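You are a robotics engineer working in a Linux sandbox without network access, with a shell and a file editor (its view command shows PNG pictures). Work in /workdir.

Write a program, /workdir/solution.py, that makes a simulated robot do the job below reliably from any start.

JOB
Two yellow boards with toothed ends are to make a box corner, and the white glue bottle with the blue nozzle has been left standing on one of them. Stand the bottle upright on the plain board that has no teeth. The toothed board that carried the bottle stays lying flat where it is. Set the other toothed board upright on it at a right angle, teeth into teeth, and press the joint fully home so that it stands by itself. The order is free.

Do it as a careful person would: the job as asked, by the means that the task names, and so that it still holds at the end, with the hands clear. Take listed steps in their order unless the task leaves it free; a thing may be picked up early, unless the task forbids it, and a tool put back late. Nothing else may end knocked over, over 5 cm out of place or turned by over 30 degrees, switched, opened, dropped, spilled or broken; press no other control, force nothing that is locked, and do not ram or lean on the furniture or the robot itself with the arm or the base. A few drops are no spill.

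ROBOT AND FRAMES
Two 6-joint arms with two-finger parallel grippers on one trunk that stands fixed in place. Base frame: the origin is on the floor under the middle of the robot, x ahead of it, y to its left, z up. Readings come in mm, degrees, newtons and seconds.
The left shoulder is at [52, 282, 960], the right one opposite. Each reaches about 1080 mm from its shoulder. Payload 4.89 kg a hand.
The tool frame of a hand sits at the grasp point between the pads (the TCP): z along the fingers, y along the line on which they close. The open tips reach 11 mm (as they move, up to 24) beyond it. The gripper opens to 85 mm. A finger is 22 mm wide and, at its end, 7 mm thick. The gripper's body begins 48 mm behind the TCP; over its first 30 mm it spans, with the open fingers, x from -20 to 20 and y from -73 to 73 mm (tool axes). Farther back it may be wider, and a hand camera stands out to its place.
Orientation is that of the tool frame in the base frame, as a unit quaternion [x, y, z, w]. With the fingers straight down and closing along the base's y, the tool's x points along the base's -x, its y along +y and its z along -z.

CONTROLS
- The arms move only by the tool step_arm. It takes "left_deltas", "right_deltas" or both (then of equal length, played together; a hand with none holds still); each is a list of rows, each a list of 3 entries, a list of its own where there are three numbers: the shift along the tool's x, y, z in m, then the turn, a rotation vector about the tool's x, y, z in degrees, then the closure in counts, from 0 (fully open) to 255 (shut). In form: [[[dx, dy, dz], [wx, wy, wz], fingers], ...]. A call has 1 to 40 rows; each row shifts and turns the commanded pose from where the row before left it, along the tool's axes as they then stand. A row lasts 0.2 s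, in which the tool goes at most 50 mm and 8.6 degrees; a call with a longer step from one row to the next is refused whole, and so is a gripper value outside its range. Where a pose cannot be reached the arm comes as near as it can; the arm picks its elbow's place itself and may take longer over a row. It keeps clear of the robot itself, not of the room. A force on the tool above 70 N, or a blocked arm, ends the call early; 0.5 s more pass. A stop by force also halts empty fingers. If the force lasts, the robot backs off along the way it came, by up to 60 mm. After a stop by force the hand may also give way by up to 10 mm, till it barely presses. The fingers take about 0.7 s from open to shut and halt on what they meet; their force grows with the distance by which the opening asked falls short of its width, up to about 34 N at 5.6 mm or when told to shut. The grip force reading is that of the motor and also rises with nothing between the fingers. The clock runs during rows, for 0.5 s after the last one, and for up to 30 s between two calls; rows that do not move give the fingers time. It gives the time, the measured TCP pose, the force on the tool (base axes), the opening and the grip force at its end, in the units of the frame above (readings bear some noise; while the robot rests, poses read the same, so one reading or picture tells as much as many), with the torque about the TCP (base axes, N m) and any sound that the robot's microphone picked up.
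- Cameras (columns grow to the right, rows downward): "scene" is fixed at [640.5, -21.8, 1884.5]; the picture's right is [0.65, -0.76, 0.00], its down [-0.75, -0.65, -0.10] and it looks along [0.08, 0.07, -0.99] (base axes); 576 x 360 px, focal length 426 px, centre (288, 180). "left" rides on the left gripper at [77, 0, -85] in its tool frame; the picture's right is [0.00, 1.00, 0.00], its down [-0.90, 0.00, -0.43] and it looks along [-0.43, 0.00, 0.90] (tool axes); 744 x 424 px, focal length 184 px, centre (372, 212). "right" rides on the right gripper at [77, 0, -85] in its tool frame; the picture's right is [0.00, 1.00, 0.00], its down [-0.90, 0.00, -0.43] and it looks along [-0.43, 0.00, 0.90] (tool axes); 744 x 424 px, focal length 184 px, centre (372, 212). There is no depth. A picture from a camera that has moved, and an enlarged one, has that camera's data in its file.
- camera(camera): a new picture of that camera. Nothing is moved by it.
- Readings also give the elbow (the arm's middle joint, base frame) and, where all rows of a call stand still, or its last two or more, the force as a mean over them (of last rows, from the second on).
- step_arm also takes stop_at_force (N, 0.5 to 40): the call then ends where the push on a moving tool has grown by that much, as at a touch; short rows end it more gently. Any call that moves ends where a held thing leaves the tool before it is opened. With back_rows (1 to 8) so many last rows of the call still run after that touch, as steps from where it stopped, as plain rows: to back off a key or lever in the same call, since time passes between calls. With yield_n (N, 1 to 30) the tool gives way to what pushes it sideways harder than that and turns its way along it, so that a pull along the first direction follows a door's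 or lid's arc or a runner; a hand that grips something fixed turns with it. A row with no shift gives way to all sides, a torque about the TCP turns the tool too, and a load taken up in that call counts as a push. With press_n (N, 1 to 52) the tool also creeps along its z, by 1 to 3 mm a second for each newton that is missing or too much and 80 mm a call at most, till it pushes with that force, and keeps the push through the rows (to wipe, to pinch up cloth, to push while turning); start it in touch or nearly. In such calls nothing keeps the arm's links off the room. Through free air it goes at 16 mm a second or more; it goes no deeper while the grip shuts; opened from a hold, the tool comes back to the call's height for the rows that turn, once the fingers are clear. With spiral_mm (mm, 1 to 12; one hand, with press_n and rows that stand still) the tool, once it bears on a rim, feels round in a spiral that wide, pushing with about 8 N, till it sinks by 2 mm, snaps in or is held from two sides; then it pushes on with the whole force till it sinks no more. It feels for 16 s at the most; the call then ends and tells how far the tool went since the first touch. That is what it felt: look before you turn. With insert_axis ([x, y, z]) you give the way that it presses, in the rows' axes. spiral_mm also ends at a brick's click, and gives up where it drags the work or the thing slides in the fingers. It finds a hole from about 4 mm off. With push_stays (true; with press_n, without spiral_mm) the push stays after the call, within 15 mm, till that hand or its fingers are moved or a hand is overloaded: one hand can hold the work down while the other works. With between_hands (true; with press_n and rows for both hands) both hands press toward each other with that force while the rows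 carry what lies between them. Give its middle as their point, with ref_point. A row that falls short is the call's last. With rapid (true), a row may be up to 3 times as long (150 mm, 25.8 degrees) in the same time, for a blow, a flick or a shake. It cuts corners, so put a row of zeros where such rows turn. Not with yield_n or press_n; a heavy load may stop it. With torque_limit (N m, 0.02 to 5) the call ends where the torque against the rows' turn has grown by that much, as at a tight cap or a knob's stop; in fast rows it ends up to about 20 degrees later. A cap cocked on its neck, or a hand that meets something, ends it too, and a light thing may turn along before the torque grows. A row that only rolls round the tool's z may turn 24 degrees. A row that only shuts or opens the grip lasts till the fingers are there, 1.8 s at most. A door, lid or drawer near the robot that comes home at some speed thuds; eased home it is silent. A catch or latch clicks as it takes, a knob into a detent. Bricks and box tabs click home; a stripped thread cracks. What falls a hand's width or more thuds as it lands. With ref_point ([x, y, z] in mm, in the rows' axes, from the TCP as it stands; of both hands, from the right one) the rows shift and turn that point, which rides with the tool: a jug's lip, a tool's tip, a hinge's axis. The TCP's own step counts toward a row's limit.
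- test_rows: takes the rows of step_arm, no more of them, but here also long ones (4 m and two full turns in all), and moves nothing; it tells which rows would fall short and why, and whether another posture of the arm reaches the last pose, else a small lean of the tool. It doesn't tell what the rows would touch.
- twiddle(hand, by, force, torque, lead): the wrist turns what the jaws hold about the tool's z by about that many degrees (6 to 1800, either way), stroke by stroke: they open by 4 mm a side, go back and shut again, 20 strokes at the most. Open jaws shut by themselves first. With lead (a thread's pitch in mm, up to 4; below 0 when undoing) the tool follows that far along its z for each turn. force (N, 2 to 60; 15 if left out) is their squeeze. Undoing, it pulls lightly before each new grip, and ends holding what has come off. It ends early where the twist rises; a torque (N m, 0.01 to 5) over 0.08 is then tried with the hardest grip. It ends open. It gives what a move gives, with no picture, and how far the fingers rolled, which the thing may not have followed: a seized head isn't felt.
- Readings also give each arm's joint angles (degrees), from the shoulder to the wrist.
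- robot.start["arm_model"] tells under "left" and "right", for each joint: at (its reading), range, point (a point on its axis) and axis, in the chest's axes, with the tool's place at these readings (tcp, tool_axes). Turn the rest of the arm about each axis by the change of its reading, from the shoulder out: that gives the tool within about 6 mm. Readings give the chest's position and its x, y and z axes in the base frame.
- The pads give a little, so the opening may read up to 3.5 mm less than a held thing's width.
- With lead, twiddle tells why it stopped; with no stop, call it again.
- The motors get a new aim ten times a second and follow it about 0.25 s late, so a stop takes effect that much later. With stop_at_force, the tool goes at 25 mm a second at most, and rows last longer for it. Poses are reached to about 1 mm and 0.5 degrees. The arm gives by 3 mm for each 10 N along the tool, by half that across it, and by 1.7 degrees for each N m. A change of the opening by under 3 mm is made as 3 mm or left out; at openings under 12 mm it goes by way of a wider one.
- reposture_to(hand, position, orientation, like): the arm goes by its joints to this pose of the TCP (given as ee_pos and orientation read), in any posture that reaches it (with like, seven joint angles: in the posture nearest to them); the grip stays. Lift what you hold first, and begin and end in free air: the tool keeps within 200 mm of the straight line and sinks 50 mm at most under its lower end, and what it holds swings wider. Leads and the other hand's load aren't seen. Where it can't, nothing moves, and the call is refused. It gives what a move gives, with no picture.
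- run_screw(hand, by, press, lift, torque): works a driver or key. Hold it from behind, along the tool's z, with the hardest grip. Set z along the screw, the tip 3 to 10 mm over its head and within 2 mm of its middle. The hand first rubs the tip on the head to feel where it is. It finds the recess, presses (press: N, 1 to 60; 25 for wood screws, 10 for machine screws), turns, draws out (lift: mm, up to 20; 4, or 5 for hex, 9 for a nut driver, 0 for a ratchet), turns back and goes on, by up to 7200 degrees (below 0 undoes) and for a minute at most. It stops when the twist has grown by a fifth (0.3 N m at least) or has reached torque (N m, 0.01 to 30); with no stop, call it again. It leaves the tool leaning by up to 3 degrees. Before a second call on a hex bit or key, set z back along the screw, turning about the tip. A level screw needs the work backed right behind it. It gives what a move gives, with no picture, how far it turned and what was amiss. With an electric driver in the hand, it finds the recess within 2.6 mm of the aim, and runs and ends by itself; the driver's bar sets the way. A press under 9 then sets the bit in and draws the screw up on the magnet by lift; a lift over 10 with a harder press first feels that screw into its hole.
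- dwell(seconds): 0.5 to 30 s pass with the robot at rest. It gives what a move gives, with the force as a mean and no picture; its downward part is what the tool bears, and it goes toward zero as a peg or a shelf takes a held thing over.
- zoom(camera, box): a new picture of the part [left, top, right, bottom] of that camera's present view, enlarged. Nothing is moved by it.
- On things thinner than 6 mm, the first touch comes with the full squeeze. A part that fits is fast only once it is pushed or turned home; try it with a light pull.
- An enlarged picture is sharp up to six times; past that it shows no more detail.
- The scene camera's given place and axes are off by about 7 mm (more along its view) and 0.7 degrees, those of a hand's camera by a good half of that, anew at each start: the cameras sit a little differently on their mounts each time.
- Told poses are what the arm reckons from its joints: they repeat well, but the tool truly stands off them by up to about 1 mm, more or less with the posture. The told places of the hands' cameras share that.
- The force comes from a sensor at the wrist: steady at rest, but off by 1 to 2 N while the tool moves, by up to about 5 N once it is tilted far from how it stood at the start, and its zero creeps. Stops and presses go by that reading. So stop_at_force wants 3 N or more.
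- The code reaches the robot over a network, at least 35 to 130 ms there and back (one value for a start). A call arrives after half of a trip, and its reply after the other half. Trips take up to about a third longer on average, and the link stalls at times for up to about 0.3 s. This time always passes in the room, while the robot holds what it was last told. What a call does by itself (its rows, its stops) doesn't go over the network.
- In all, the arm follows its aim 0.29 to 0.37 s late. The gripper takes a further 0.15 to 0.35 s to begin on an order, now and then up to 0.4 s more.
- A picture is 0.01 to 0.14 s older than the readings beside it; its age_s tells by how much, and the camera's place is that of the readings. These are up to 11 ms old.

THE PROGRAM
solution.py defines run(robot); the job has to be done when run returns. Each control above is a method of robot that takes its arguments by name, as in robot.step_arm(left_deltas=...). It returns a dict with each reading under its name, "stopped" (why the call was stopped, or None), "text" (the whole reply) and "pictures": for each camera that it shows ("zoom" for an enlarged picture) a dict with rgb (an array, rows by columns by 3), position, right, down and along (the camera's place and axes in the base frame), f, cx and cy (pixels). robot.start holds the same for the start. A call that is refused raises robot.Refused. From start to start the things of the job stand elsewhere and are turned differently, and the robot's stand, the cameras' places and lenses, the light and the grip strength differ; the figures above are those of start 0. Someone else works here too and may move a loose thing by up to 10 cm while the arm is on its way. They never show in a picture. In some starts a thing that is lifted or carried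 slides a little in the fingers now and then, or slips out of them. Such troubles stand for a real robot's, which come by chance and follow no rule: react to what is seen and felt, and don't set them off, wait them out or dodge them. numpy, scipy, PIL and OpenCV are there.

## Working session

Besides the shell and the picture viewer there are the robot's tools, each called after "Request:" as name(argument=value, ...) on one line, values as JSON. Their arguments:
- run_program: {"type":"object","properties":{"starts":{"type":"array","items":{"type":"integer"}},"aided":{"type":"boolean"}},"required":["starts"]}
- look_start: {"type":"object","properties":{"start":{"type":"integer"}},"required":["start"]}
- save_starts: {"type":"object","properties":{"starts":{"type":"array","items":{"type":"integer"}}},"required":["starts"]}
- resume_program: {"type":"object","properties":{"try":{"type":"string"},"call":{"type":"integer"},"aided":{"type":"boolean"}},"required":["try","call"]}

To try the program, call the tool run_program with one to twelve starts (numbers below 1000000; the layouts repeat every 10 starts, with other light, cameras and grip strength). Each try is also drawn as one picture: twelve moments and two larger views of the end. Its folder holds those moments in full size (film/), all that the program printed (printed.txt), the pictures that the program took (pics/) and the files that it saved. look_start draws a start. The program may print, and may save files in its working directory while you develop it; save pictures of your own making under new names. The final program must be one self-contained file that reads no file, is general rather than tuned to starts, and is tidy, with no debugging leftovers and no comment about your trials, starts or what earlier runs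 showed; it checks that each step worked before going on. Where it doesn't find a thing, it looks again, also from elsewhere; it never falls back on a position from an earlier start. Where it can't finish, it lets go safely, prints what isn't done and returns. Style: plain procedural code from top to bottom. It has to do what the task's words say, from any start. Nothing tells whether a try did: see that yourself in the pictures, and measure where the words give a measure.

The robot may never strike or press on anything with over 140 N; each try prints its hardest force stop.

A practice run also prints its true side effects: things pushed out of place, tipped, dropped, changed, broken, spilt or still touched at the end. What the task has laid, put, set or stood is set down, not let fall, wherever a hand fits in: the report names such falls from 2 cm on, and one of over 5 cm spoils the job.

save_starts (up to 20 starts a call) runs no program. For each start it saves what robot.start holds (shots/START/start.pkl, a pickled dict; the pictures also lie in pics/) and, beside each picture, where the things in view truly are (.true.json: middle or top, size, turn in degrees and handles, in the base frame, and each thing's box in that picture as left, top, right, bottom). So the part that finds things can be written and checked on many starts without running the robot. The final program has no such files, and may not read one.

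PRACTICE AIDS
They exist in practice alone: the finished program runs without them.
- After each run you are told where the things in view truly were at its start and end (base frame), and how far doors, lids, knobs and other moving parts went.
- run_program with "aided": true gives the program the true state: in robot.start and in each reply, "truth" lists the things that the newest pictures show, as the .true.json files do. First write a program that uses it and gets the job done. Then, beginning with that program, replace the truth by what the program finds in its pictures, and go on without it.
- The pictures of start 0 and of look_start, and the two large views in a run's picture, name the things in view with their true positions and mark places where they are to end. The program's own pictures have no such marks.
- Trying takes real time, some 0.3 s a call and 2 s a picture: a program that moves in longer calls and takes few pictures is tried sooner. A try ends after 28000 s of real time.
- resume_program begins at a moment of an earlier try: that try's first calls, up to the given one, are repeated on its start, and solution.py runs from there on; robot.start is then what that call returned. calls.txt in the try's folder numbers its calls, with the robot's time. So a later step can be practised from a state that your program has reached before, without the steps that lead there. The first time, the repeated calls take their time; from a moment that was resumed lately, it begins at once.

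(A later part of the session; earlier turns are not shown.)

```bash
cd /workdir; cat src/a_head.py src/b_edges.py src/e_bottle.py
```

```text
"""Stand the glue bottle on the plain board and join the two toothed boards into a box corner.

The left hand moves the bottle and then watches the joint; the right hand stands the loose
board up and presses it in. Lengths are in mm and angles in degrees, in the base frame.
A pose is a pair (position, 3 x 3 matrix whose columns are the axes).
"""
from contextlib import suppress

import cv2
import numpy as np
from scipy.optimize import least_squares
from scipy.spatial.transform import Rotation

# The boards. A toothed board's frame sits in the middle of its row of teeth:
# x along the row (a tooth lies at the +x edge), y toward the tips, z across the thickness.
WIDTH, LENGTH, THICK = 165.1, 205.0, 19.05
TEETH, PITCH, DEPTH, PLAY = 13, 12.7, 19.05, 0.06
BACK = DEPTH / 2 - LENGTH

X, Y, UP = np.eye(3)


# ---------------------------------------------------------------- geometry

def unit(v):
    return np.asarray(v, float) / np.linalg.norm(v)


def turn(degrees):
    """The rotation matrix of a rotation vector."""
    return Rotation.from_rotvec(np.radians(degrees)).as_matrix()


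def turn_of(R):
    """The rotation vector of a rotation matrix."""
    return np.degrees(Rotation.from_matrix(R).as_rotvec())


def heading(azimuth):
    return turn(azimuth * UP) @ X


def azimuth_of(v):
    return np.degrees(np.arctan2(v[1], v[0]))


def level(v):
    return np.asarray(v, float) * [1, 1, 0]


def frame(z, x):
    """Axes with the given z, and with x as near to the given one as can be."""
    z = unit(z)
    x = unit(x - z * (x @ z))
    return np.column_stack([x, np.cross(z, x), z])


def lattice(axes, spans, step):
    """Shifts on a regular grid along the given axes, up to the span either way."""
    lines = [step * np.arange(-(span // step), span // step + 1) for span in spans]
    return np.stack([g.ravel() for g in np.meshgrid(*lines)], 1) @ np.array(axes, float)


def swung(pose, axis, angles, pivot=None):
    """A pose turned by each of the angles about an axis, through its own origin or through the pivot."""
    p, R = pose
    pivot = p if pivot is None else pivot
    return [(pivot + turn(angle * axis) @ (p - pivot), turn(angle * axis) @ R) for angle in angles]


def board_shape(outline, blocks):
    """A board's edges (from a to b) and the solid blocks (low to high) that may hide them."""
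    corners = np.array(outline, float)
    following = np.roll(corners, -1, axis=0)
    half = np.full(len(corners), THICK / 2)
    x0, x1, y0, y1 = np.array(blocks, float).T
    z = np.full(len(x0), THICK / 2)
    return {'a': np.vstack([np.c_[corners, half], np.c_[corners, -half], np.c_[corners, half]]),
            'b': np.vstack([np.c_[following, half], np.c_[following, -half], np.c_[corners, -half]]),
            'low': np.c_[x0, y0, -z], 'high': np.c_[x1, y1, z]}


def toothed_shape():
    root, tip, side = -DEPTH / 2, DEPTH / 2, WIDTH / 2
    outline = [(-side, root), (-side, BACK), (side, BACK)]
    blocks = [(-side, side, BACK, root)]
    for k in range(TEETH):
        x1 = side - k * PITCH - PLAY
        x0 = x1 - PITCH / 2 + 2 * PLAY
        outline += [(x1, root), (x1, tip), (x0, tip), (x0, root)]
        blocks.append((x0, x1, root - 1, tip))
    return board_shape(outline, blocks)


def plain_shape():
    x, y = WIDTH / 2, LENGTH / 2
    return board_shape([(-x, -y), (x, -y), (x, y), (-x, y)], [(-x, x, -y, y)])


TOOTHED, PLAIN = toothed_shape(), plain_shape()


# ---------------------------------------------------------------- pictures and edges

def project(pic, points):
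    d = np.asarray(points, float) - pic['position']
    depth = np.maximum(d @ pic['along'], 1e-3)
    return np.stack([pic['cx'] + pic['f'] * (d @ pic['right']) / depth,
                     pic['cy'] + pic['f'] * (d @ pic['down']) / depth], -1)


def ray(pic, uv):
    u, v = (np.asarray(uv) - [pic['cx'], pic['cy']]) / pic['f']
    return unit(pic['along'] + u * pic['right'] + v * pic['down'])


def in_sight(pic, uv):
    """Which pixels lie in the picture and clear of the hand's own fingers."""
    rows, columns = pic['rgb'].shape[:2]
    inside = (uv > 4).all(-1) & (uv[..., 0] < columns - 4) & (uv[..., 1] < rows - 4)
    if pic['camera'] == 'scene':
        return inside
    u, v = (uv[..., 0] - pic['cx']) / pic['f'], (uv[..., 1] - pic['cy']) / pic['f']
    return inside & ((v < 0.12) | (np.abs(u) > 0.48 + v))


def sample(image, uv):
    """The image's values at any array of pixel places."""
    places = (uv.reshape(-1, 2) - 0.5).astype(np.float32)
    count = len(places)
    places = np.vstack([places, np.zeros((-count % 1024, 2), np.float32)]).reshape(-1, 1024, 2)
    values = cv2.remap(image, places, None, cv2.INTER_LINEAR, borderMode=cv2.BORDER_REPLICATE)
    return values.reshape(-1, *image.shape[2:])[:count].reshape(*uv.shape[:-1], *image.shape[2:])


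def smooth(pic):
    if 'smooth' not in pic:
        pic['smooth'] = cv2.GaussianBlur(pic['rgb'].astype(np.float32), (0, 0), 0.8)
    return pic['smooth']


def edge_field(image, faint=0.02):
    """Cosine and sine of twice the gradient's direction, fading out where the edge is faint."""
    logs = np.log(image + 20)
    gx, gy = (cv2.Sobel(logs, cv2.CV_32F, dx, 1 - dx) / 8 for dx in (1, 0))
    xx, xy, yy = (gx * gx).sum(2), (gx * gy).sum(2), (gy * gy).sum(2)
    return np.dstack([xx - yy, 2 * xy]) / (xx + yy + faint ** 2)[..., None]


def hidden(eye, points, shape, pose):
    """Which points the board hides from the eye."""
    p, R = pose
    origin, way = (eye - p) @ R, (points - eye) @ R
    way = np.where(np.abs(way) < 1e-9, 1e-9, way)[:, None]
    t0, t1 = (shape['low'] + 0.03 - origin) / way, (shape['high'] - 0.03 - origin) / way
    near, far = np.minimum(t0, t1).max(2), np.maximum(t0, t1).min(2)
    return ((near < far) & (near < 1) & (far > 0)).any(1)


def seen_edges(pic, shape, pose, step, boards):
    """Points on the edges in view: place and direction on the board, edge number, pixel, pixels per mm."""
    p, R = pose
    span = shape['b'] - shape['a']
    length = np.linalg.norm(span, axis=1)
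    count = np.maximum(1, length // step).astype(int)
    edge = np.repeat(np.arange(len(span)), count)
    part = np.concatenate([(np.arange(n) + 0.5) / n - 0.5 for n in count])
    way = span[edge] / length[edge, None]
    local = shape['a'][edge] + span[edge] / 2 + (part * (length[edge] - 2))[:, None] * way
    points = local @ R.T + p
    uv = project(pic, points)
    seen = in_sight(pic, uv) & ((points - pic['position']) @ pic['along'] > 15)
    for board in boards:
        seen[seen] = ~hidden(pic['position'], points[seen], *board)
    tangent = (project(pic, points + 0.1 * way @ R.T) - uv) * 10
    return local[seen], way[seen], edge[seen], uv[seen], tangent[seen]


def lone_edges(pic, shape, pose, others, step=3.0):
    """Those edge points in view that have no parallel edge within three pixels."""
    boards = [(shape, pose), *others]
    sets = [seen_edges(pic, *board, step, boards) for board in boards]
    local, _, edge, uv, tangent = sets[0]
    lone = np.ones(len(uv), bool)
    for k, (_, _, edge2, uv2, tangent2) in enumerate(sets):
        scale = np.linalg.norm(tangent2, axis=1) + 1e-9
        way = tangent2 / scale[:, None]
        normal = way[:, ::-1] * [-1, 1]
        along = np.abs(uv @ way.T - (uv2 * way).sum(1))
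        across = np.abs(uv @ normal.T - (uv2 * normal).sum(1))
        parallel = np.abs(tangent @ way.T) > 0.8 * np.linalg.norm(tangent, axis=1)[:, None]
        foreign = (edge[:, None] != edge2) | (k > 0)
        lone &= ~((along < 0.8 * step * scale) & (across < 3) & parallel & foreign).any(1)
    return local[lone], uv[lone], tangent[lone]


def nearest_edges(pic, uv, tangent, reach):
    """Across each point: the normal, the pixel of the most likely edge in reach, and its weight."""
    tangent = tangent / (np.linalg.norm(tangent, axis=1, keepdims=True) + 1e-12)
    normal = tangent[:, ::-1] * [-1, 1]
    steps = np.arange(-reach - 1.5, reach + 1.51, 0.5)
    strip = (uv[:, None, None] + steps[:, None, None] * normal[:, None, None]
             + np.array([-1.5, 0, 1.5])[:, None] * tangent[:, None, None])
    profile = sample(smooth(pic), strip).mean(2)
    slope = np.linalg.norm(profile[:, 4:] - profile[:, :-4], axis=2)
    steps, inner = steps[3:-3], slope[:, 1:-1]
    peak = (inner >= slope[:, :-2]) & (inner > slope[:, 2:])
    merit = peak * np.sqrt(inner) * np.exp(-0.5 * (steps / (0.7 * reach)) ** 2)
    best, each = merit.argmax(1), np.arange(len(uv))
    before, top, after = (slope[each, best + k] for k in range(3))
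    offset = steps[best] + 0.25 * (before - after) / np.minimum(before - 2 * top + after, -1e-6)
    weight = np.clip((top - 4) / 16, 0, 1) * peak.any(1)
    return normal, uv + np.clip(offset, -reach, reach)[:, None] * normal, weight


def slide_board(pic, shape, poses, shifts, blur=1.0, others=()):
    """Among all the poses with all the shifts, the one for whose edges the picture gives most evidence."""
    if 'field' not in pic:
        pic['field'] = edge_field(smooth(pic))
    pixels = blur * pic['f'] / np.linalg.norm(poses[0][0] - pic['position'])
    field = cv2.GaussianBlur(pic['field'], (0, 0), max(0.6, pixels))
    field[[0, -1]] = field[:, [0, -1]] = 0
    best = (-np.inf, poses[0])
    for p, R in poses:
        local, _, _, _, tangent = seen_edges(pic, shape, (p, R), 6.0, [(shape, (p, R)), *others])
        if len(local) < 10:
            continue
        angle = 2 * np.arctan2(tangent[:, 0], -tangent[:, 1])
        found = sample(field, project(pic, local @ R.T + p + shifts[:, None]))
        evidence = (found[..., 0] * np.cos(angle) + found[..., 1] * np.sin(angle) - 0.15).sum(1)
        if evidence.max() > best[0]:
            best = (evidence.max(), (p + shifts[evidence.argmax()], R))
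    return best[1]


def fit_board(pic, shape, pose, doubt, reaches=(2, 1.5, 1, 0.5, 0.3), others=()):
    """Pull a board's edges onto those of the picture.

    doubt holds how far the pose may be off (three shifts, three turns).
    Gives the pose, the share of edge points that agree, and the pose's covariance.
    """
    p, R = pose
    prior = np.diag(1 / np.square(doubt, dtype=float))
    for reach in reaches:
        local, uv, tangent = lone_edges(pic, shape, (p, R), others)
        if len(local) < 30:
            return pose, 0.0, np.linalg.inv(prior)
        reach = max(1.5, reach * pic['f'] / np.linalg.norm(p - pic['position']))
        normal, found, weight = nearest_edges(pic, uv, tangent, reach)
        for k in range(5):
            points = local @ R.T + p
            uv = project(pic, points)
            miss = ((found - uv) * normal).sum(1)
            depth = (points - pic['position']) @ pic['along']
            outward = ((uv - [pic['cx'], pic['cy']]) * normal).sum(1)
            rate = (pic['f'] * normal @ [pic['right'], pic['down']] - np.outer(outward, pic['along'])) / depth[:, None]
            rate = np.c_[rate, np.radians(np.cross(points - p, rate))]
            trust = weight / (1 + (miss / max(0.5, 0.6 * reach * 0.75 ** k)) ** 2) ** 2 / 4
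            information = prior + rate.T @ (rate * trust[:, None])
            drift = np.r_[p - pose[0], turn_of(R @ pose[1].T)]
            step = np.linalg.solve(information, rate.T @ (trust * miss) - prior @ drift)
            p, R = p + step[:3], turn(step[3:]) @ R
    return (p, R), np.mean((np.abs(miss) < 0.8) & (weight > 0.15)), np.linalg.inv(information)


# ---------------------------------------------------------------- seeing the bottle

# Its blue cap and nozzle as rings (height over the foot, radius), its body as ovals (height, two half axes).
BLUE_PARTS = [[(133, 13.3), (149, 14.2), (152.4, 7.1)], [(152.4, 7.1), (175, 3.2)]]
BODY = [(3, 32, 20), (95, 33, 21), (112, 27, 19), (130, 13, 13)]
CAP_HEIGHT = 148
INSET = 1.2  # pixels by which a patch's outline lies inside the thing's true edge
CIRCLE = np.array([heading(a) for a in range(0, 360, 10)])


def blue_patches(pic):
    """The outlines of the blue patches of a picture."""
    red, green, blue = np.moveaxis(smooth(pic), 2, 0)
    mask = ((blue - red) / (blue + red + 30) > 0.1) & (green < 0.92 * blue)
    outlines = cv2.findContours(mask.astype(np.uint8), cv2.RETR_EXTERNAL, cv2.CHAIN_APPROX_NONE)[0]
    return [outline[:, 0] + 0.5 for outline in outlines if len(outline) >= 14]


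def blue_gaps(pic, outline, foot):
    """How many pixels each point of an outline lies outside the silhouette of the cap and nozzle."""
    normals = np.vstack([CIRCLE, CIRCLE @ turn(5 * UP)])[:, :2].T
    parts = [project(pic, foot + np.vstack([r * CIRCLE + h * UP for h, r in part])) for part in BLUE_PARTS]
    return np.minimum(*[(outline @ normals - (rings @ normals).max(0)).max(1) for rings in parts]) + INSET


def foot_by_size(pic, outline):
    """A rough foot of the bottle, from the direction and the width of its cap."""
    width = min(cv2.minAreaRect(outline.astype(np.float32))[1]) + 2 * INSET
    way = ray(pic, outline.mean(0))
    return pic['position'] + way * pic['f'] * 28.4 / width / (way @ pic['along']) - CAP_HEIGHT * UP


def fit_blue(views, foot, doubt):
    """The foot, near a guess, that explains blue outlines given as (picture, outline); and the misfit.

    The misfit is 1 where the outlines are as far off as can be put up with.
    A part of an outline may stray, since the cap's shaded side hardly looks blue.
    """
    views = [(pic, outline[outline[:, 1] > 2]) for pic, outline in views]

    def misses(place):
        gaps = [blue_gaps(pic, outline, place) for pic, outline in views]
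        softened = [np.arcsinh(gap) * np.sqrt(min(1, 25 / len(gap))) for gap in gaps]
        return np.concatenate([*softened, (place - foot) / doubt])

    fits = [least_squares(misses, start, max_nfev=40) for start in (foot, foot_by_size(*views[-1]))]
    place = min(fits, key=lambda fit: fit.cost).x
    pixels = [pic['f'] / np.linalg.norm(place + CAP_HEIGHT * UP - pic['position']) for pic, _ in views]
    return place, max(np.percentile(np.abs(blue_gaps(pic, outline, place)), 65) / (1 + 1.5 * scale)
                      for (pic, outline), scale in zip(views, pixels))


def spot_bottle(pic, floor):
    """The foot of the bottle, if the picture shows it upright at about this height; and its view."""
    best = (1, None, None)
    for outline in blue_patches(pic):
        way = ray(pic, outline.mean(0))
        reach = (floor + CAP_HEIGHT - pic['position'][2]) / min(way[2], -1e-3)
        foot = pic['position'] + reach * way - CAP_HEIGHT * UP
        on_bench = SEARCH_X[0] < foot[0] < SEARCH_X[-1] and SEARCH_Y[0] < foot[1] < SEARCH_Y[-1]
        if on_bench and np.linalg.norm(foot_by_size(pic, outline) - foot) < 0.4 * reach:
            foot, misfit = fit_blue([(pic, outline)], foot, [50, 50, 1])
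            if misfit < best[0]:
                best = (misfit, foot, (pic, outline))
    return best[1:]


def bottle_azimuth(pics, foot):
    """The direction of the bottle's long side, from its body's outline."""
    oval = np.sign(CIRCLE) * np.abs(CIRCLE) ** 0.7
    body = np.vstack([oval * [a, b, 0] + h * UP for h, a, b in BODY])
    azimuths = np.arange(0, 180, 5)
    scores = np.zeros(len(azimuths))
    for pic in pics:
        field = cv2.GaussianBlur(edge_field(smooth(pic), 0.05), (0, 0), 1.5)
        for k, azimuth in enumerate(azimuths):
            hull = cv2.convexHull(project(pic, foot + body @ turn(azimuth * UP).T).astype(np.float32))[:, 0]
            side = np.roll(hull, -1, axis=0) - hull
            angle, length = 2 * np.arctan2(side[:, 0], -side[:, 1]), np.linalg.norm(side, axis=1)
            found = sample(field, hull + np.linspace(0.1, 0.9, 5)[:, None, None] * side).mean(0)
            scores[k] += np.average(found[:, 0] * np.cos(angle) + found[:, 1] * np.sin(angle), weights=length)
    return float(azimuths[scores.argmax()])
```

```bash
cd /workdir; cat src/f_arms.py src/g_find.py src/h_carry.py
```

```text
# ---------------------------------------------------------------- arms and cameras

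OPEN, WIDE, AJAR, SHUT = 0, 105, 150, 255
NOW = {}


def note(*words):  #dev
    with open('log.txt', 'a') as log:  #dev
        print('%6.1f' % NOW['time_s'], *[np.round(w, 2).tolist() if isinstance(w, (np.ndarray, float)) else w for w in words], file=log)  #dev
#dev
#dev
def take_in(reply):
    """Keep a reply's readings, and follow by ear whether the joint has snapped home."""
    NOW.update(reply)
    for line in reply['text'].splitlines():
        if line.startswith('heard:'):
            note(line)  #dev
            for word in line.replace(',', ' ').split():
                NOW['snapped'] = {'snap': True, 'pop': False}.get(word, NOW['snapped'])
    return reply


def begin(robot):
    NOW.clear()
    NOW.update(snapped=False, grip={'left': OPEN, 'right': OPEN}, lens={})
    take_in(robot.start)
    forget_everything()
    for hand in ('left', 'right'):
        pic, (p, R) = robot.start['pictures'][hand], tool(hand)
        NOW['lens'][hand] = {**{key: pic[key] @ R for key in ('right', 'down', 'along')},
                             'position': (pic['position'] - p) @ R}


def tool(hand):
    return np.array(NOW[hand + '_ee_pos'], float), Rotation.from_quat(NOW[hand + '_orientation']).as_matrix()


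def opening(hand):
    return NOW[hand + '_gripper_width']


def move(robot, hand, *poses, grip=None, pace=35, swing=7, rest=1, **options):
    """Take the tool through the poses, at most pace mm and swing degrees a row. True if it arrived."""
    if grip is not None:
        NOW['grip'][hand] = grip
    grip = NOW['grip'][hand]
    p, R = tool(hand)
    rows = []
    for goal, axes in poses:
        twist = turn_of(R.T @ axes)
        count = int(max(1, np.ceil(np.linalg.norm(goal - p) / pace), np.ceil(np.linalg.norm(twist) / swing)))
        for k in range(count):
            shift = (goal - p) @ R @ turn(twist * k / count) / count / 1000
            rows.append([shift.tolist(), (twist / count).tolist(), grip])
        p, R = goal, axes
    rows += [[[0, 0, 0], [0, 0, 0], grip]] * rest
    for first in range(0, len(rows), 40):
        if take_in(robot.step_arm(**{hand + '_deltas': rows[first:first + 40]}, **options))['stopped']:
            break
    reached, axes = tool(hand)
    note('move', hand, reached, 'off', reached - p, turn_of(axes @ R.T), 'F', NOW[hand + '_ft_force'], 'w', opening(hand), (NOW['stopped'] or '')[:110])  #dev
    return not NOW['stopped'] and np.linalg.norm(reached - p) < 6 and np.linalg.norm(turn_of(axes @ R.T)) < 3


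def nudge(robot, hand, shift, **options):
    p, R = tool(hand)
    return move(robot, hand, (p + shift, R), **options)


def fingers(robot, hand, grip):
    move(robot, hand, grip=grip)


def carried(pose, before, after):
    """Where a held thing is once the tool has gone from one pose to another."""
    Q = after[1] @ before[1].T
    return after[0] + Q @ (pose[0] - before[0]), Q @ pose[1]


def leaning(azimuth, tilt, camera_side):
    """Tool axes: fingers tilted from straight down toward an azimuth, the camera ahead (1) or behind (-1)."""
    ahead, tilt = heading(azimuth), np.radians(tilt)
    return frame(np.sin(tilt) * ahead - np.cos(tilt) * UP, camera_side * (np.cos(tilt) * ahead + np.sin(tilt) * UP))


def look(robot, camera):
    return corrected({**take_in(robot.camera(camera=camera))['pictures'][camera], 'camera': camera})


def look_closer(robot, camera, points):
    """An enlarged picture of the part of a camera's view that holds these points."""
    wide = {**robot.start['pictures'][camera], 'camera': camera}
    if camera != 'scene':
        p, R = tool(camera)
        wide.update({key: R @ value for key, value in NOW['lens'][camera].items()})
        wide['position'] += p
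    corrected(wide)
    uv, size = project(wide, points), np.array(wide['rgb'].shape[1::-1])
    low = np.clip(uv.min(0) - 3, 0, size - 40)
    high = np.clip(uv.max(0) + 3, low + 40, size)
    reply = take_in(robot.zoom(camera=camera, box=[int(value) for value in (*low, *high)]))
    return corrected({**reply['pictures']['zoom'], 'camera': camera})


def corners(pose, low, high):
    """The corners of a box given in a pose's own axes."""
    return pose[0] + np.array([(x, y, z) for x in (low[0], high[0]) for y in (low[1], high[1])
                               for z in (low[2], high[2])]) @ pose[1].T


# ---------------------------------------------------------------- finding the things

# Poses from which each hand overlooks the bench: its usual one, then others to look again from.
OUTLOOKS = {
    'left': [(np.array(p, float), leaning(azimuth, tilt, -1)) for p, azimuth, tilt in
             [((600, 220, 1230), 0, 22), ((680, 370, 1200), 0, 12), ((560, 130, 1240), -15, 28)]],
    'right': [(np.array(p, float), leaning(azimuth, tilt, -1)) for p, azimuth, tilt in
              [((620, -250, 1200), 0, 25), ((700, -340, 1200), 0, 15), ((560, -200, 1230), 15, 28)]]}
WORK_HEIGHTS = (890, 870, 910, 850, 930)


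def board_top():
    """The height of a lying board's upper face."""
    return KNOWN['flat'][0][2] + THICK / 2


def middle(pose):
    """A toothed board's pose, moved from its teeth to its middle."""
    return pose[0] + pose[1][:, 1] * (BACK + LENGTH / 2), pose[1]


def inside(pose, point):
    """How far a point lies inside the outline of a lying board with this middle (below 0: outside)."""
    room = [WIDTH / 2, LENGTH / 2] - np.abs((point - pose[0]) @ pose[1])[:2]
    return room.min() if room.max() > 0 else -np.linalg.norm(room)


def look_at_board(robot, camera, poses, margin):
    boxes = [corners(pose, [-WIDTH / 2 - margin, BACK - margin, -THICK], [WIDTH / 2 + margin, DEPTH + margin, THICK])
             for pose in poses]
    return look_closer(robot, camera, np.vstack(boxes))


def sight(robot, camera, name):
    """Measure a lying toothed board again where it was last seen. True if it is there."""
    span = 30 if camera == 'scene' else 16
    pic = look_at_board(robot, camera, [KNOWN[name]], span - 4)
    kept, other = (match_lying(pic, guess, span) for guess in (KNOWN[name], turned_over(KNOWN[name])))
    pose, share, scatter = other if other[1] > kept[1] + 0.04 else kept
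    if share > 0.55:
        learn(name, pic, pose, scatter)
    note('sight', camera, name, share, other[1], pose[0], 'est', KNOWN[name][0], azimuth_of(KNOWN[name][1][:, 1]), pose[1][2, 2], 'mount', KNOWN[camera])  #dev
    return share > 0.55


def search(robot, name, wide, top, is_it):
    """Search a hand camera's picture for the lying toothed board that passes the test. True if it is found."""
    for score, position, azimuth in rows_of_teeth(wide, top):
        guesses = [guess for guess in toothed_guesses(position, azimuth) if is_it(guess)]
        if score < 0.25 or not guesses:
            continue
        pic = look_at_board(robot, wide['camera'], guesses, 15)
        pose, share, scatter = max((match_lying(pic, guess, 20, 4.5) for guess in guesses), key=lambda fit: fit[1])
        note('search', wide['camera'], name, float(score), position, share, pose[0], azimuth_of(pose[1][:, 1]), pose[1][2, 2])  #dev
        if share > 0.6 and abs(pose[1][2, 2]) > 0.99:
            lay_anew(name, pose)
            learn(name, pic, pose, scatter)
            return True
    return False


def find_carrier(robot):
    """Find the toothed board on which the bottle stands; it is the one that stays flat."""
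    for outlook in OUTLOOKS['left']:
        move(robot, 'left', outlook)
        wide = look(robot, 'left')
        for top in WORK_HEIGHTS:
            foot, _ = spot_bottle(wide, top)
            note('first spot', foot)  #dev
            if foot is not None and search(robot, 'flat', wide, top, lambda pose: inside(middle(pose), foot) > -45):
                return True
    return False


def find_loose(robot):
    """Find the other toothed board, lying anywhere on the bench."""
    for outlook in OUTLOOKS['right']:
        move(robot, 'right', outlook)
        if 'loose' in KNOWN and sight(robot, 'right', 'loose'):
            return True
        flat = KNOWN['flat'][0]
        if search(robot, 'loose', look(robot, 'right'), board_top(), lambda pose: np.linalg.norm(pose[0] - flat) > 25):
            return True
    return False


def match_plain(robot, camera, guess):
    """The plain board's pose near a guess, and the share of its edges that agree."""
    height = (board_top() - THICK / 2) * UP
    guess, reach = (level(guess[0]) + height, guess[1]), np.array([WIDTH / 2 + 25, LENGTH / 2 + 25, THICK])
    pic = look_closer(robot, camera, corners(guess, -reach, reach))
    pose = slide_board(pic, PLAIN, swung(guess, UP, range(-4, 5)), lattice([X, Y], [20, 20], 2), 1.3)
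    pose, share, _ = fit_board(pic, PLAIN, pose, [8, 8, 5, 0.5, 0.5, 2], (3, 2, 1.5, 1))
    note('plain', camera, guess[0], '->', pose[0], azimuth_of(pose[1][:, 1]), share)  #dev
    return (level(pose[0]) + height, frame(UP, pose[1][:, 0])), share


def plain_guesses(robot, cameras, last):
    """Where each camera should look for the plain board: where it was, then at outlines off the toothed boards."""
    if last is not None:
        yield from ((camera, last) for camera in cameras)
    toothed = [middle(KNOWN[name]) for name in ('flat', 'loose') if name in KNOWN]
    for camera in cameras:
        found = plain_outlines(look(robot, camera), board_top())
        outlines = [(position, turn(azimuth * UP)) for _, position, azimuth in found
                    if all(inside(board, position) < -50 for board in toothed)]
        yield from ((camera, outline) for outline in outlines[:2])


def see_plain(robot, cameras, last):
    """The plain board as the best of these cameras sees it now, or None. last: where it was, if known."""
    best, best_share = None, 0.6
    for camera, guess in plain_guesses(robot, cameras, last):
        pose, share = match_plain(robot, camera, guess)
        if share > best_share:
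            best, best_share = pose, share
        if share > 0.75:
            break
    return best


def see_bottle(robot):
    """The foot of the standing bottle and the left camera's view of it, or None twice."""
    floor = board_top() - THICK / 4
    foot, _ = spot_bottle(look(robot, 'left'), floor)
    if foot is None:
        return None, None
    return spot_bottle(look_closer(robot, 'left', corners((foot, np.eye(3)), [-45, -45, -15], [45, 45, 195])), floor)


def see_bottle_near(robot, foot, doubt):
    """The bottle's foot from a close look at where it should be, or None."""
    pic = look(robot, 'left')
    fits = [fit_blue([(pic, outline)], foot, doubt) for outline in blue_patches(pic)
            if np.linalg.norm(foot_by_size(pic, outline) - foot) < 90]
    foot, misfit = min(fits, key=lambda fit: fit[1], default=(None, np.inf))
    note('bottle', foot, float(misfit))  #dev
    return foot if misfit < 1 else None


# ---------------------------------------------------------------- moving the bottle

LEFT_SHOULDER = np.array([52, 282, 960.0])
GRIP_HEIGHT, SHORT_OF_MIDDLE, CLEARANCE = 72, 6, 12


def handy_azimuth(point):
    """Where the left hand best points when it lies low near this point."""
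    return azimuth_of(point - LEFT_SHOULDER) - 72


def bottle_grip(foot, azimuth, back=0):
    """The tool's pose around the bottle's body, or so far back from it."""
    R = leaning(azimuth, 70, 1)
    return foot + GRIP_HEIGHT * UP - SHORT_OF_MIDDLE * heading(azimuth) - back * R[:, 2], R


def side_to_take(views, foot):
    """The handiest azimuth from which the fingers close squarely on the bottle."""
    long_side = bottle_azimuth([pic for pic, _ in views], foot)
    return long_side + 90 * round((handy_azimuth(foot) - long_side) / 90)


def set_down(robot, hand):
    """If the fingers are shut on something, lower it until it touches down."""
    if NOW['grip'][hand] == SHUT and opening(hand) > 10:
        nudge(robot, hand, -48 * UP, pace=3, stop_at_force=4)


def take_bottle(robot, foot, first):
    """Measure the bottle from a second side, come in on it step by step and grip it. True if it is held."""
    azimuth = side_to_take([first], foot)
    move(robot, 'left', (foot - 120 * heading(azimuth) + 290 * UP, leaning(azimuth, 30, 1)), grip=OPEN)
    sight(robot, 'left', 'flat')
    foot, second = see_bottle(robot)
    if foot is None:
        return False
    views = [(corrected(pic), outline) for pic, outline in (first, second)]
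    foot, misfit = fit_blue(views, foot, [30, 30, 30])
    note('two views', foot, float(misfit))  #dev
    if misfit > 1:
        return False
    azimuth, on_bench = side_to_take(views, foot), foot[2] < board_top() - THICK / 2
    far, R = bottle_grip(foot, azimuth, 170)
    move(robot, 'left', (far + 130 * UP, R), (far + 30 * UP, R))
    sight(robot, 'left', 'flat')
    foot = level(foot) + (board_top() - THICK * on_bench) * UP
    for back, leeway in ((None, 30), (75, 20), (0, 9)):
        if back is not None and not move(robot, 'left', bottle_grip(foot, azimuth, back), pace=20):
            return False
        seen = see_bottle_near(robot, foot, [30, 30, 1])
        if seen is None or np.linalg.norm(seen - foot) > leeway:
            return False
        foot = seen
    fingers(robot, 'left', SHUT)
    return 30 < opening('left') < 75


def firm_ground(foot, plain):
    """Whether the bottle would keep standing if it were set down here, and not tip over a board's edge."""
    room = max(inside(board, foot) for board in (plain, middle(KNOWN['flat'])))
    return room > 16 or room < -36 or foot[2] < board_top() - 14


def carry_bottle(robot, plain):
    """Carry the gripped bottle low to the middle of the plain board, or until it has slid in the fingers."""
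    slid, checked = np.zeros(3), False
    for _ in range(40):
        p, R = tool('left')
        azimuth = azimuth_of(R[:, 2])
        seat = p + SHORT_OF_MIDDLE * heading(azimuth) - GRIP_HEIGHT * UP
        foot = see_bottle_near(robot, seat + slid, [20, 20, 20])
        if foot is None or opening('left') < 12:
            return
        slid, way, rise = foot - seat, level(plain[0] - foot), board_top() + CLEARANCE - foot[2]
        distance = np.linalg.norm(way)
        if np.linalg.norm(slid) > 18 and firm_ground(foot, plain):
            return
        if distance < 10:
            seen = None if checked else see_plain(robot, ['right'], plain)
            if seen is None or np.linalg.norm(seen[0] - plain[0]) < 25:
                return
            plain, checked = seen, True
        elif rise > 4:
            nudge(robot, 'left', rise * UP, pace=12)
        else:
            part = 1 / np.ceil(distance / 35)
            Q = turn(part * np.clip(handy_azimuth(plain[0]) - azimuth, -distance / 4, distance / 4) * UP)
            move(robot, 'left', (foot + part * way + Q @ (p - foot) + rise * UP, Q @ R), pace=12)


def leave_bottle(robot):
    """Set the bottle down, open the left hand and draw it back and up."""
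    set_down(robot, 'left')
    fingers(robot, 'left', OPEN)
    p, R = tool('left')
    if p[2] < board_top() + 250:
        back = p - 110 * R[:, 2]
        move(robot, 'left', (back, R), (level(back) + (board_top() + 330) * UP, R), pace=30)


def move_bottle(robot, plain):
    """See to it that the bottle stands well inside the plain board. Gives that board's pose, or None."""
    blind = 0
    for _ in range(12):
        move(robot, 'left', OUTLOOKS['left'][blind % 3])
        plain = see_plain(robot, ['left', 'scene'], plain)
        foot, view = see_bottle(robot)
        note('survey', None if plain is None else plain[0], foot)  #dev
        if plain is None or foot is None:
            blind += 1
        elif inside(plain, foot) > 45:
            return plain
        else:
            if take_bottle(robot, foot, view):
                carry_bottle(robot, plain)
            leave_bottle(robot)
    return None
```

```bash
cd /workdir; cat src/i_join.py src/j_run.py
```

```text
# ---------------------------------------------------------------- standing the loose board up

# Places of the upright board's teeth in the joint's axes (along the row, outward, up), from home.
BESIDE, OVER = np.array([0, 33, 0.0]), np.array([-0.1, 3, DEPTH + 2])
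END_GRIP, TOP_GRIP, PALM = 13, 30, 48
HIGH_WATCH, LOW_WATCH = (170, 340), (78, 150)


def lying_axes(pose):
    """A lying toothed board's axes with z up: along its teeth, toward their tips, up."""
    return frame(UP, np.cross(pose[1][:, 1], UP))


def joint_axes(flat):
    """Along the flat board's row of teeth, toward their tips, and across its upper face."""
    return flat[1] * [1, 1, np.sign(flat[1][2, 2])]


def mated(flat, offset):
    """The pose of the upright board, teeth down and fit to mesh, at this offset from home."""
    row, _, up = joint_axes(flat).T
    return flat[0] + joint_axes(flat) @ offset, np.column_stack([-row, -up, np.cross(row, up)])


def offset_of(board, flat):
    return (board[0] - flat[0]) @ joint_axes(flat)


def top_of(board):
    return board[0] + BACK * board[1][:, 1]


def grip_depth(board):
    return (tool('right')[0] - top_of(board)) @ board[1][:, 1]


def steer(robot, board, goal, **options):
    """Move the held board to a pose. Gives where it should now be."""
    before = tool('right')
    move(robot, 'right', carried(before, board, goal), **options)
    KNOWN['upright'] = carried(board, before, tool('right'))
    return KNOWN['upright']


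def watching(back, height):
    """A pose of the left hand over the flat board, facing its teeth."""
    out = lying_axes(KNOWN['flat'])[:, 1]
    return KNOWN['flat'][0] - back * out + height * UP, leaning(azimuth_of(out), 35, -1)


def watch_joint(robot):
    """Bring the left camera close to the flat board's teeth. True if it sees them."""
    move(robot, 'left', watching(*HIGH_WATCH))
    last = KNOWN['flat'][0]
    if not sight(robot, 'left', 'flat'):
        wide = look(robot, 'left')
        if not search(robot, 'flat', wide, board_top(), lambda pose: np.linalg.norm(pose[0] - last) < 125):
            return False
    move(robot, 'left', watching(*LOW_WATCH))
    return sight(robot, 'left', 'flat')


def best_fit(pic, starts, doubt, reaches, others):
    """Of a toothed board's fits from several starts, the one that most edge points speak for: merit, pose, share."""
    fits = [fit_board(pic, TOOTHED, start, doubt, reaches, others) for start in starts]
    return max(((len(lone_edges(pic, TOOTHED, pose, others)[0]) * (share - 0.5), pose, share)
                for pose, share, _ in fits), key=lambda fit: fit[0])


def match_upright(pic, guess, spans, least=0.65):
    """The upright board near a guess, or None. It may have slid down and twisted in the fingers.

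    Every height is tried by itself, since rows of teeth also fit fairly well at wrong heights.
    """
    others = [(TOOTHED, KNOWN['flat'])]
    row, _, across = guess[1].T
    drops, fits = np.arange(-3, max(0, offset_of(guess, KNOWN['flat'])[2]) + 2, 3), []
    for twists, span in (((-1, 0, 1), spans[0]), (np.arange(-18, 19, 1.5), max(spans[0], 36))):
        shifts = lattice([row, across, UP], [span, spans[1], 1.5], 1.5)
        starts = [slide_board(pic, TOOTHED, swung((guess[0] - drop * UP, guess[1]), across, twists), shifts, 1, others)
                  for drop in drops]
        fits.append(best_fit(pic, starts, [3, 3, 3, 0.4, 1, 0.7], (1.5, 1, 0.5, 0.3), others))
        merit, board, share = max(fits, key=lambda fit: fit[0])
        if share > 0.75:
            break
    note('upright', offset_of(guess, KNOWN['flat']), '->', offset_of(board, KNOWN['flat']), turn_of(board[1] @ mated(KNOWN['flat'], OVER)[1].T), share, float(merit), 'depth', float(grip_depth(board)))  #dev
    if share < least:
        return None
    KNOWN['upright'] = board
    return board


def see_upright(robot, guess, spans=(30, 3)):
    """The upright board as the left camera sees it whole, or None. spans: how far along and across it may be."""
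    return match_upright(look_at_board(robot, 'left', [guess], spans[0]), guess, spans)


def straight_over(board, tilt=0):
    """Tool axes over a board: fingers down or tilted along its row of teeth, the camera toward the robot."""
    row = board[1][:, 0]
    return leaning(azimuth_of(row * np.sign(row[0])), tilt, -1)


def draw_out(robot, distance):
    """Slide the lying loose board toward its plain end with the fingertips, so that it juts out farther."""
    board = KNOWN['loose']
    ahead, R = lying_axes(board)[:, 1], straight_over(board, 25)
    spot = board[0] - 75 * ahead + THICK / 2 * UP
    if move(robot, 'right', (spot + 120 * UP, R), (spot + 28 * UP, R), grip=OPEN):
        nudge(robot, 'right', -24 * UP, pace=3, stop_at_force=4)
        pressed = tool('right')[0] - 7 * UP
        drawn = pressed - (distance + 4) * ahead
        move(robot, 'right', (pressed, R), (drawn, R), (drawn + 36 * UP, R), pace=3)
        lay_anew('loose', (board[0] - distance * ahead, board[1]))


def grip_lying(robot):
    """Take the loose board by the plain end, which juts out over the bench's edge. True if it is held."""
    side_grip = frame([1, 1, 0], np.array([-1, 1, 0]))
    stations = [([-20, 70, 150], frame([0.26, 0, -0.97], heading(-110))),
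                ([-60, -60, 170], frame([1, 0, -1], np.array([-1, 0, -1]))),
                ([-20, -70, 120], side_grip), ([0, -45, 0], side_grip), ([0, 0, 0], side_grip)]
    for offset, R in stations:
        axes = lying_axes(KNOWN['loose'])
        pose = (KNOWN['loose'][0] + axes @ (offset + (BACK + END_GRIP) * Y), axes @ R)
        if offset[2] > 0:
            move(robot, 'right', pose, grip=WIDE, swing=6)
            if not sight(robot, 'right', 'loose') or abs(KNOWN['loose'][0][2] - KNOWN['flat'][0][2]) > 8:
                return False
        elif not move(robot, 'right', pose, pace=25 if offset[1] else 5, stop_at_force=5):
            if NOW['stopped']:
                short = np.linalg.norm(tool('right')[0] - pose[0]) - offset[1]
                leave_board(robot)
                draw_out(robot, min(short, 40) + 12)
            return False
    pose, share, _ = match_lying(look_at_board(robot, 'left', [KNOWN['loose']], 12), KNOWN['loose'])
    note('leftview', pose[0] - KNOWN['loose'][0], share)  #dev
    unmoved = share > 0.55 and np.linalg.norm(level(pose[0] - KNOWN['loose'][0])) < 10
    fit_to_mesh = KNOWN['loose'][1][:, 0] @ mated(KNOWN['flat'], BESIDE)[1][:, 0] > 0
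    return unmoved and fit_to_mesh and shut_on_board(robot)


def shut_on_board(robot):
    fingers(robot, 'right', SHUT)
    return abs(opening('right') - THICK) < 4


def tip_up(robot):
    """Swing the gripped board up about the tips of its teeth, clear of the flat one. Gives its pose, or None."""
    lying, grip = KNOWN['loose'], tool('right')
    side, ahead, _ = lying_axes(lying).T
    pivot = lying[0] + DEPTH / 2 * ahead - THICK / 2 * UP
    draw = max(10, BESIDE[1] - offset_of((pivot + THICK / 2 * ahead, None), KNOWN['flat'])[1])
    poses = []
    for angle in range(0, 91, 5):
        Q, lift = turn(-angle * side), 1 + 3 * np.sin(np.radians(angle))
        poses.append((pivot + lift * UP - draw * min(1, angle / 30) * ahead + Q @ (grip[0] - pivot), Q @ grip[1]))
    KNOWN['upright'] = carried(lying, grip, poses[-1])
    move(robot, 'right', *poses)
    board = carried(lying, grip, tool('right'))
    angle = np.linalg.norm(turn_of(board[1] @ lying[1].T))
    if angle < 86 and opening('right') > 12:
        move(robot, 'right', *poses[int(angle // 5)::-1])
    return board if angle >= 86 else None


def bring_beside(robot, board):
    """Carry the upright board just over the bench to its place beside the joint. Gives its pose, or None."""
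    goal = mated(KNOWN['flat'], BESIDE + 4 * UP)
    for _ in range(12):
        board = see_upright(robot, board, (45, 6))
        if board is None or opening('right') < 12:
            return None
        way = goal[0] - board[0]
        distance = np.linalg.norm(level(way))
        if distance < 8:
            return board
        step = level(way) / np.ceil(distance / 70) + way[2] * UP * (grip_depth(board) > 7)
        board = steer(robot, board, (board[0] + step, goal[1]), pace=12)
    return None


def from_top(board, depth, tilt=0):
    """The tool's pose so far down the middle of the upright board's top."""
    return top_of(board) - depth * UP, straight_over(board, tilt)


def grip_top(robot, board):
    """Set the upright board down and take it anew from straight above. Gives its pose, or None."""
    upright = (board[0], frame(level(board[1][:, 2]), level(board[1][:, 0])))
    if board[1][2, 1] > -np.cos(np.radians(1.5)):
        board = steer(robot, board, upright, pace=8, swing=3)
    before = tool('right')
    set_down(robot, 'right')
    board = carried(board, before, tool('right'))
    fingers(robot, 'right', AJAR)
    board = see_upright(robot, board)
    if board is None:
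        return None
    (p, R), (goal, down) = tool('right'), from_top(board, TOP_GRIP)
    move(robot, 'right', (p, down), (goal - R[:, 1] * ((goal - p) @ R[:, 1]), down), pace=8, swing=6)
    return see_upright(robot, board) if shut_on_board(robot) else None


def take_lying(robot):
    """Find the lying loose board and stand it beside the joint, held from above. Gives its pose, or None."""
    if not find_loose(robot):
        return None
    KNOWN.pop('upright', None)
    if not (watch_joint(robot) and grip_lying(robot)):
        return None
    board = tip_up(robot)
    board = board and bring_beside(robot, board)
    return board and grip_top(robot, board)


def find_standing(robot):
    """The loose board, if it stands near where it was last upright, or None."""
    if 'upright' not in KNOWN:
        return None
    guess = mated(KNOWN['flat'], level(offset_of(KNOWN['upright'], KNOWN['flat'])) + OVER[2] * UP)
    return match_upright(look_at_board(robot, 'left', [guess], 75), guess, (75, 33), least=0.73)


def take_standing(robot, board):
    """Take the standing board again, and bring it to the joint if it isn't there. Gives its pose, or None."""
    near = np.linalg.norm(level(offset_of(board, KNOWN['flat']))) < 50
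    goal, R = from_top(board, TOP_GRIP) if near else from_top(board, END_GRIP + 3, 45)
    move(robot, 'right', (goal + 110 * UP, R), grip=OPEN)
    if not (move(robot, 'right', (goal, R), pace=5, stop_at_force=3) and shut_on_board(robot)):
        return None
    if near:
        return see_joint(robot, board)
    board = bring_beside(robot, steer(robot, board, (board[0] + 4 * UP, board[1])))
    return board and grip_top(robot, board)


# ---------------------------------------------------------------- making the joint

def match_flat(pic, board):
    """Follow the flat board, which the upright one may have pushed, in a picture of both. True if it is seen.

    Every width of the gap between them is tried by itself, since meshed teeth hide one another.
    """
    (p, R), others = KNOWN['flat'], [(TOOTHED, board)]
    row, out, _ = joint_axes((p, R)).T
    _, gap, height = offset_of(board, (p, R))
    for span in (0 if height > 11 else 5, 20):
        ways = np.unique(np.minimum(np.arange(-span, span + 1, 2.5), gap if height < DEPTH - 1.5 else np.inf))
        twists, shifts = np.arange(-span, span + 1, 5) / 4, lattice([row], [span], 1)
        starts = [slide_board(pic, TOOTHED, swung((p + way * out, R), UP, twists), shifts, 1, others) for way in ways]
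        _, flat, share = best_fit(pic, starts, [2, 2, 0.5, 0.1, 0.1, 0.5], (2, 1.5, 1, 0.5, 0.3), others)
        note('joint', offset_of(board, flat), 'flat', flat[0], share)  #dev
        if share > 0.65:
            KNOWN['flat'] = flat
            return True
    return False


def see_joint(robot, guess):
    """Measure both boards in one close picture of the teeth. Gives the upright one's pose, or None."""
    marks = np.array([(-84, -35, 45), (84, -35, 45), (0, -90, 10), (0, 15, 48)])
    pic = look_closer(robot, 'left', KNOWN['flat'][0] + marks @ joint_axes(KNOWN['flat']).T)
    board = match_upright(pic, guess, (5, 3)) or see_upright(robot, guess)
    return board if board and match_flat(pic, board) else None


def mesh_teeth(robot, board):
    """Bring the held board's teeth over the gaps and let them sink in. Gives its pose, or None."""
    misses = 0
    for _ in range(40):
        flat = KNOWN['flat']
        offset, aim = offset_of(board, flat), OVER + X * (0, 0.25, -0.25)[misses % 3]
        skew = np.linalg.norm(turn_of(mated(flat, aim)[1] @ board[1].T))
        if grip_depth(board) < 16:
            board = grip_top(robot, board)
        elif offset[2] < DEPTH - 1.5 and offset[1] < 10 and skew < 2:
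            return board
        elif offset[2] < DEPTH + 1:
            board = steer(robot, board, (board[0] + (DEPTH + 4 - offset[2]) * UP, board[1]), pace=8)
        elif skew < 0.7 and (np.abs(offset - aim) < [0.3, 1, 1]).all():
            board = steer(robot, board, (board[0] - 5 * UP, board[1]), pace=1, rest=2)
            misses += 1
        else:
            far = np.linalg.norm(offset - aim) > 10
            goal = mated(flat, aim + 2 * far * UP)
            board = steer(robot, board, (goal[0], goal[1] if skew > 0.5 else board[1]), pace=4, rest=2,
                          **({'stop_at_force': 6} if far else {}))
        board = board and see_joint(robot, board)
        if board is None or opening('right') < 12:
            return None
    return None


def seat(robot, board, shove):
    """Hold the meshed board halfway down and slide it in to the roots of the other's teeth. Gives its pose, or None.

    shove: how much farther in to go than the pictures ask for.
    """
    for _ in range(7):
        _, outward, height = offset_of(board, KNOWN['flat'])
        if height < 11 and outward + shove < 1:
            return board
        if not 5 < height < 11:
            shift = (9 - height) * UP
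        else:
            shift, shove = -(outward + shove + 0.2) * joint_axes(KNOWN['flat'])[:, 1], 0
        board = see_joint(robot, steer(robot, board, (board[0] + shift, board[1]), pace=1.5, stop_at_force=12))
        if board is None:
            return None
    return board


def press_with_palm(robot, force):
    """Open the fingers around the meshed board, press on its top with the palm and come away."""
    home = mated(KNOWN['flat'], np.zeros(3))
    fingers(robot, 'right', WIDE)
    move(robot, 'right', from_top(home, PALM - 14), pace=15, stop_at_force=10)
    move(robot, 'right', from_top(home, PALM + 26), pace=2, stop_at_force=force)
    move(robot, 'right', from_top(home, -35), pace=20)


def joint_is_home(robot):
    """Whether the joint has snapped in, and the board stands square and at the bottom of the gaps."""
    board = see_joint(robot, mated(KNOWN['flat'], 9 * UP))
    return (board is not None and NOW['snapped'] and (np.abs(offset_of(board, KNOWN['flat'])) < 2.5).all()
            and abs(board[1][2, 1]) > np.cos(np.radians(2)))


def press_home(robot):
    """Press the seated board in with the fingers, then home with the palm. True if it then stands there."""
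    nudge(robot, 'right', -24 * UP, pace=1.5, stop_at_force=28)
    for force in (36, 40):
        press_with_palm(robot, force)
        if joint_is_home(robot):
            return True
    return False


def leave_board(robot):
    """Set down what the right hand holds, open it and draw it back and up."""
    set_down(robot, 'right')
    fingers(robot, 'right', WIDE)
    p, R = tool('right')
    if p[2] < board_top() + 250:
        back = p - 60 * R[:, 2]
        move(robot, 'right', (back, R), (level(back) + (board_top() + 290) * UP, R), pace=25)
    move(robot, 'right', OUTLOOKS['right'][0])


def join_boards(robot):
    """Stand the loose board up and press it into the flat one. True if the joint is made."""
    pressed = False
    for _ in range(8):
        standing = find_standing(robot)
        board = take_standing(robot, standing) if standing else take_lying(robot)
        board = board and mesh_teeth(robot, board)
        board = board and seat(robot, board, shove=4 if pressed and not NOW['snapped'] else 0)
        pressed = board is not None
        joined = pressed and press_home(robot)
        leave_board(robot)
        if joined:
            return True
    return False


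# ---------------------------------------------------------------- the job

def run(robot):
    begin(robot)
    move(robot, 'right', OUTLOOKS['right'][0])
    if not find_carrier(robot):
        print('Not done: the bottle and the board under it were not found, so nothing was moved.')
        return
    plain, joined = None, False
    try:
        sight(robot, 'right', 'flat')
        sight(robot, 'scene', 'flat')
        if find_loose(robot):
            sight(robot, 'scene', 'loose')
        plain = move_bottle(robot, None)
        if plain is not None:
            joined = join_boards(robot)
            move(robot, 'left', watching(*HIGH_WATCH))
            plain = move_bottle(robot, plain)
    except robot.Refused as refusal:
        print('Stopped, because a call was refused:', refusal)
        for leave in (leave_bottle, leave_board):
            with suppress(robot.Refused):
                leave(robot)
    if plain is None:
        print('Not done: the bottle is not seen standing on the plain board.')
    if not joined:
        print('Not done: the toothed boards are not joined.')
    note('END', plain is not None, joined)  #dev
```

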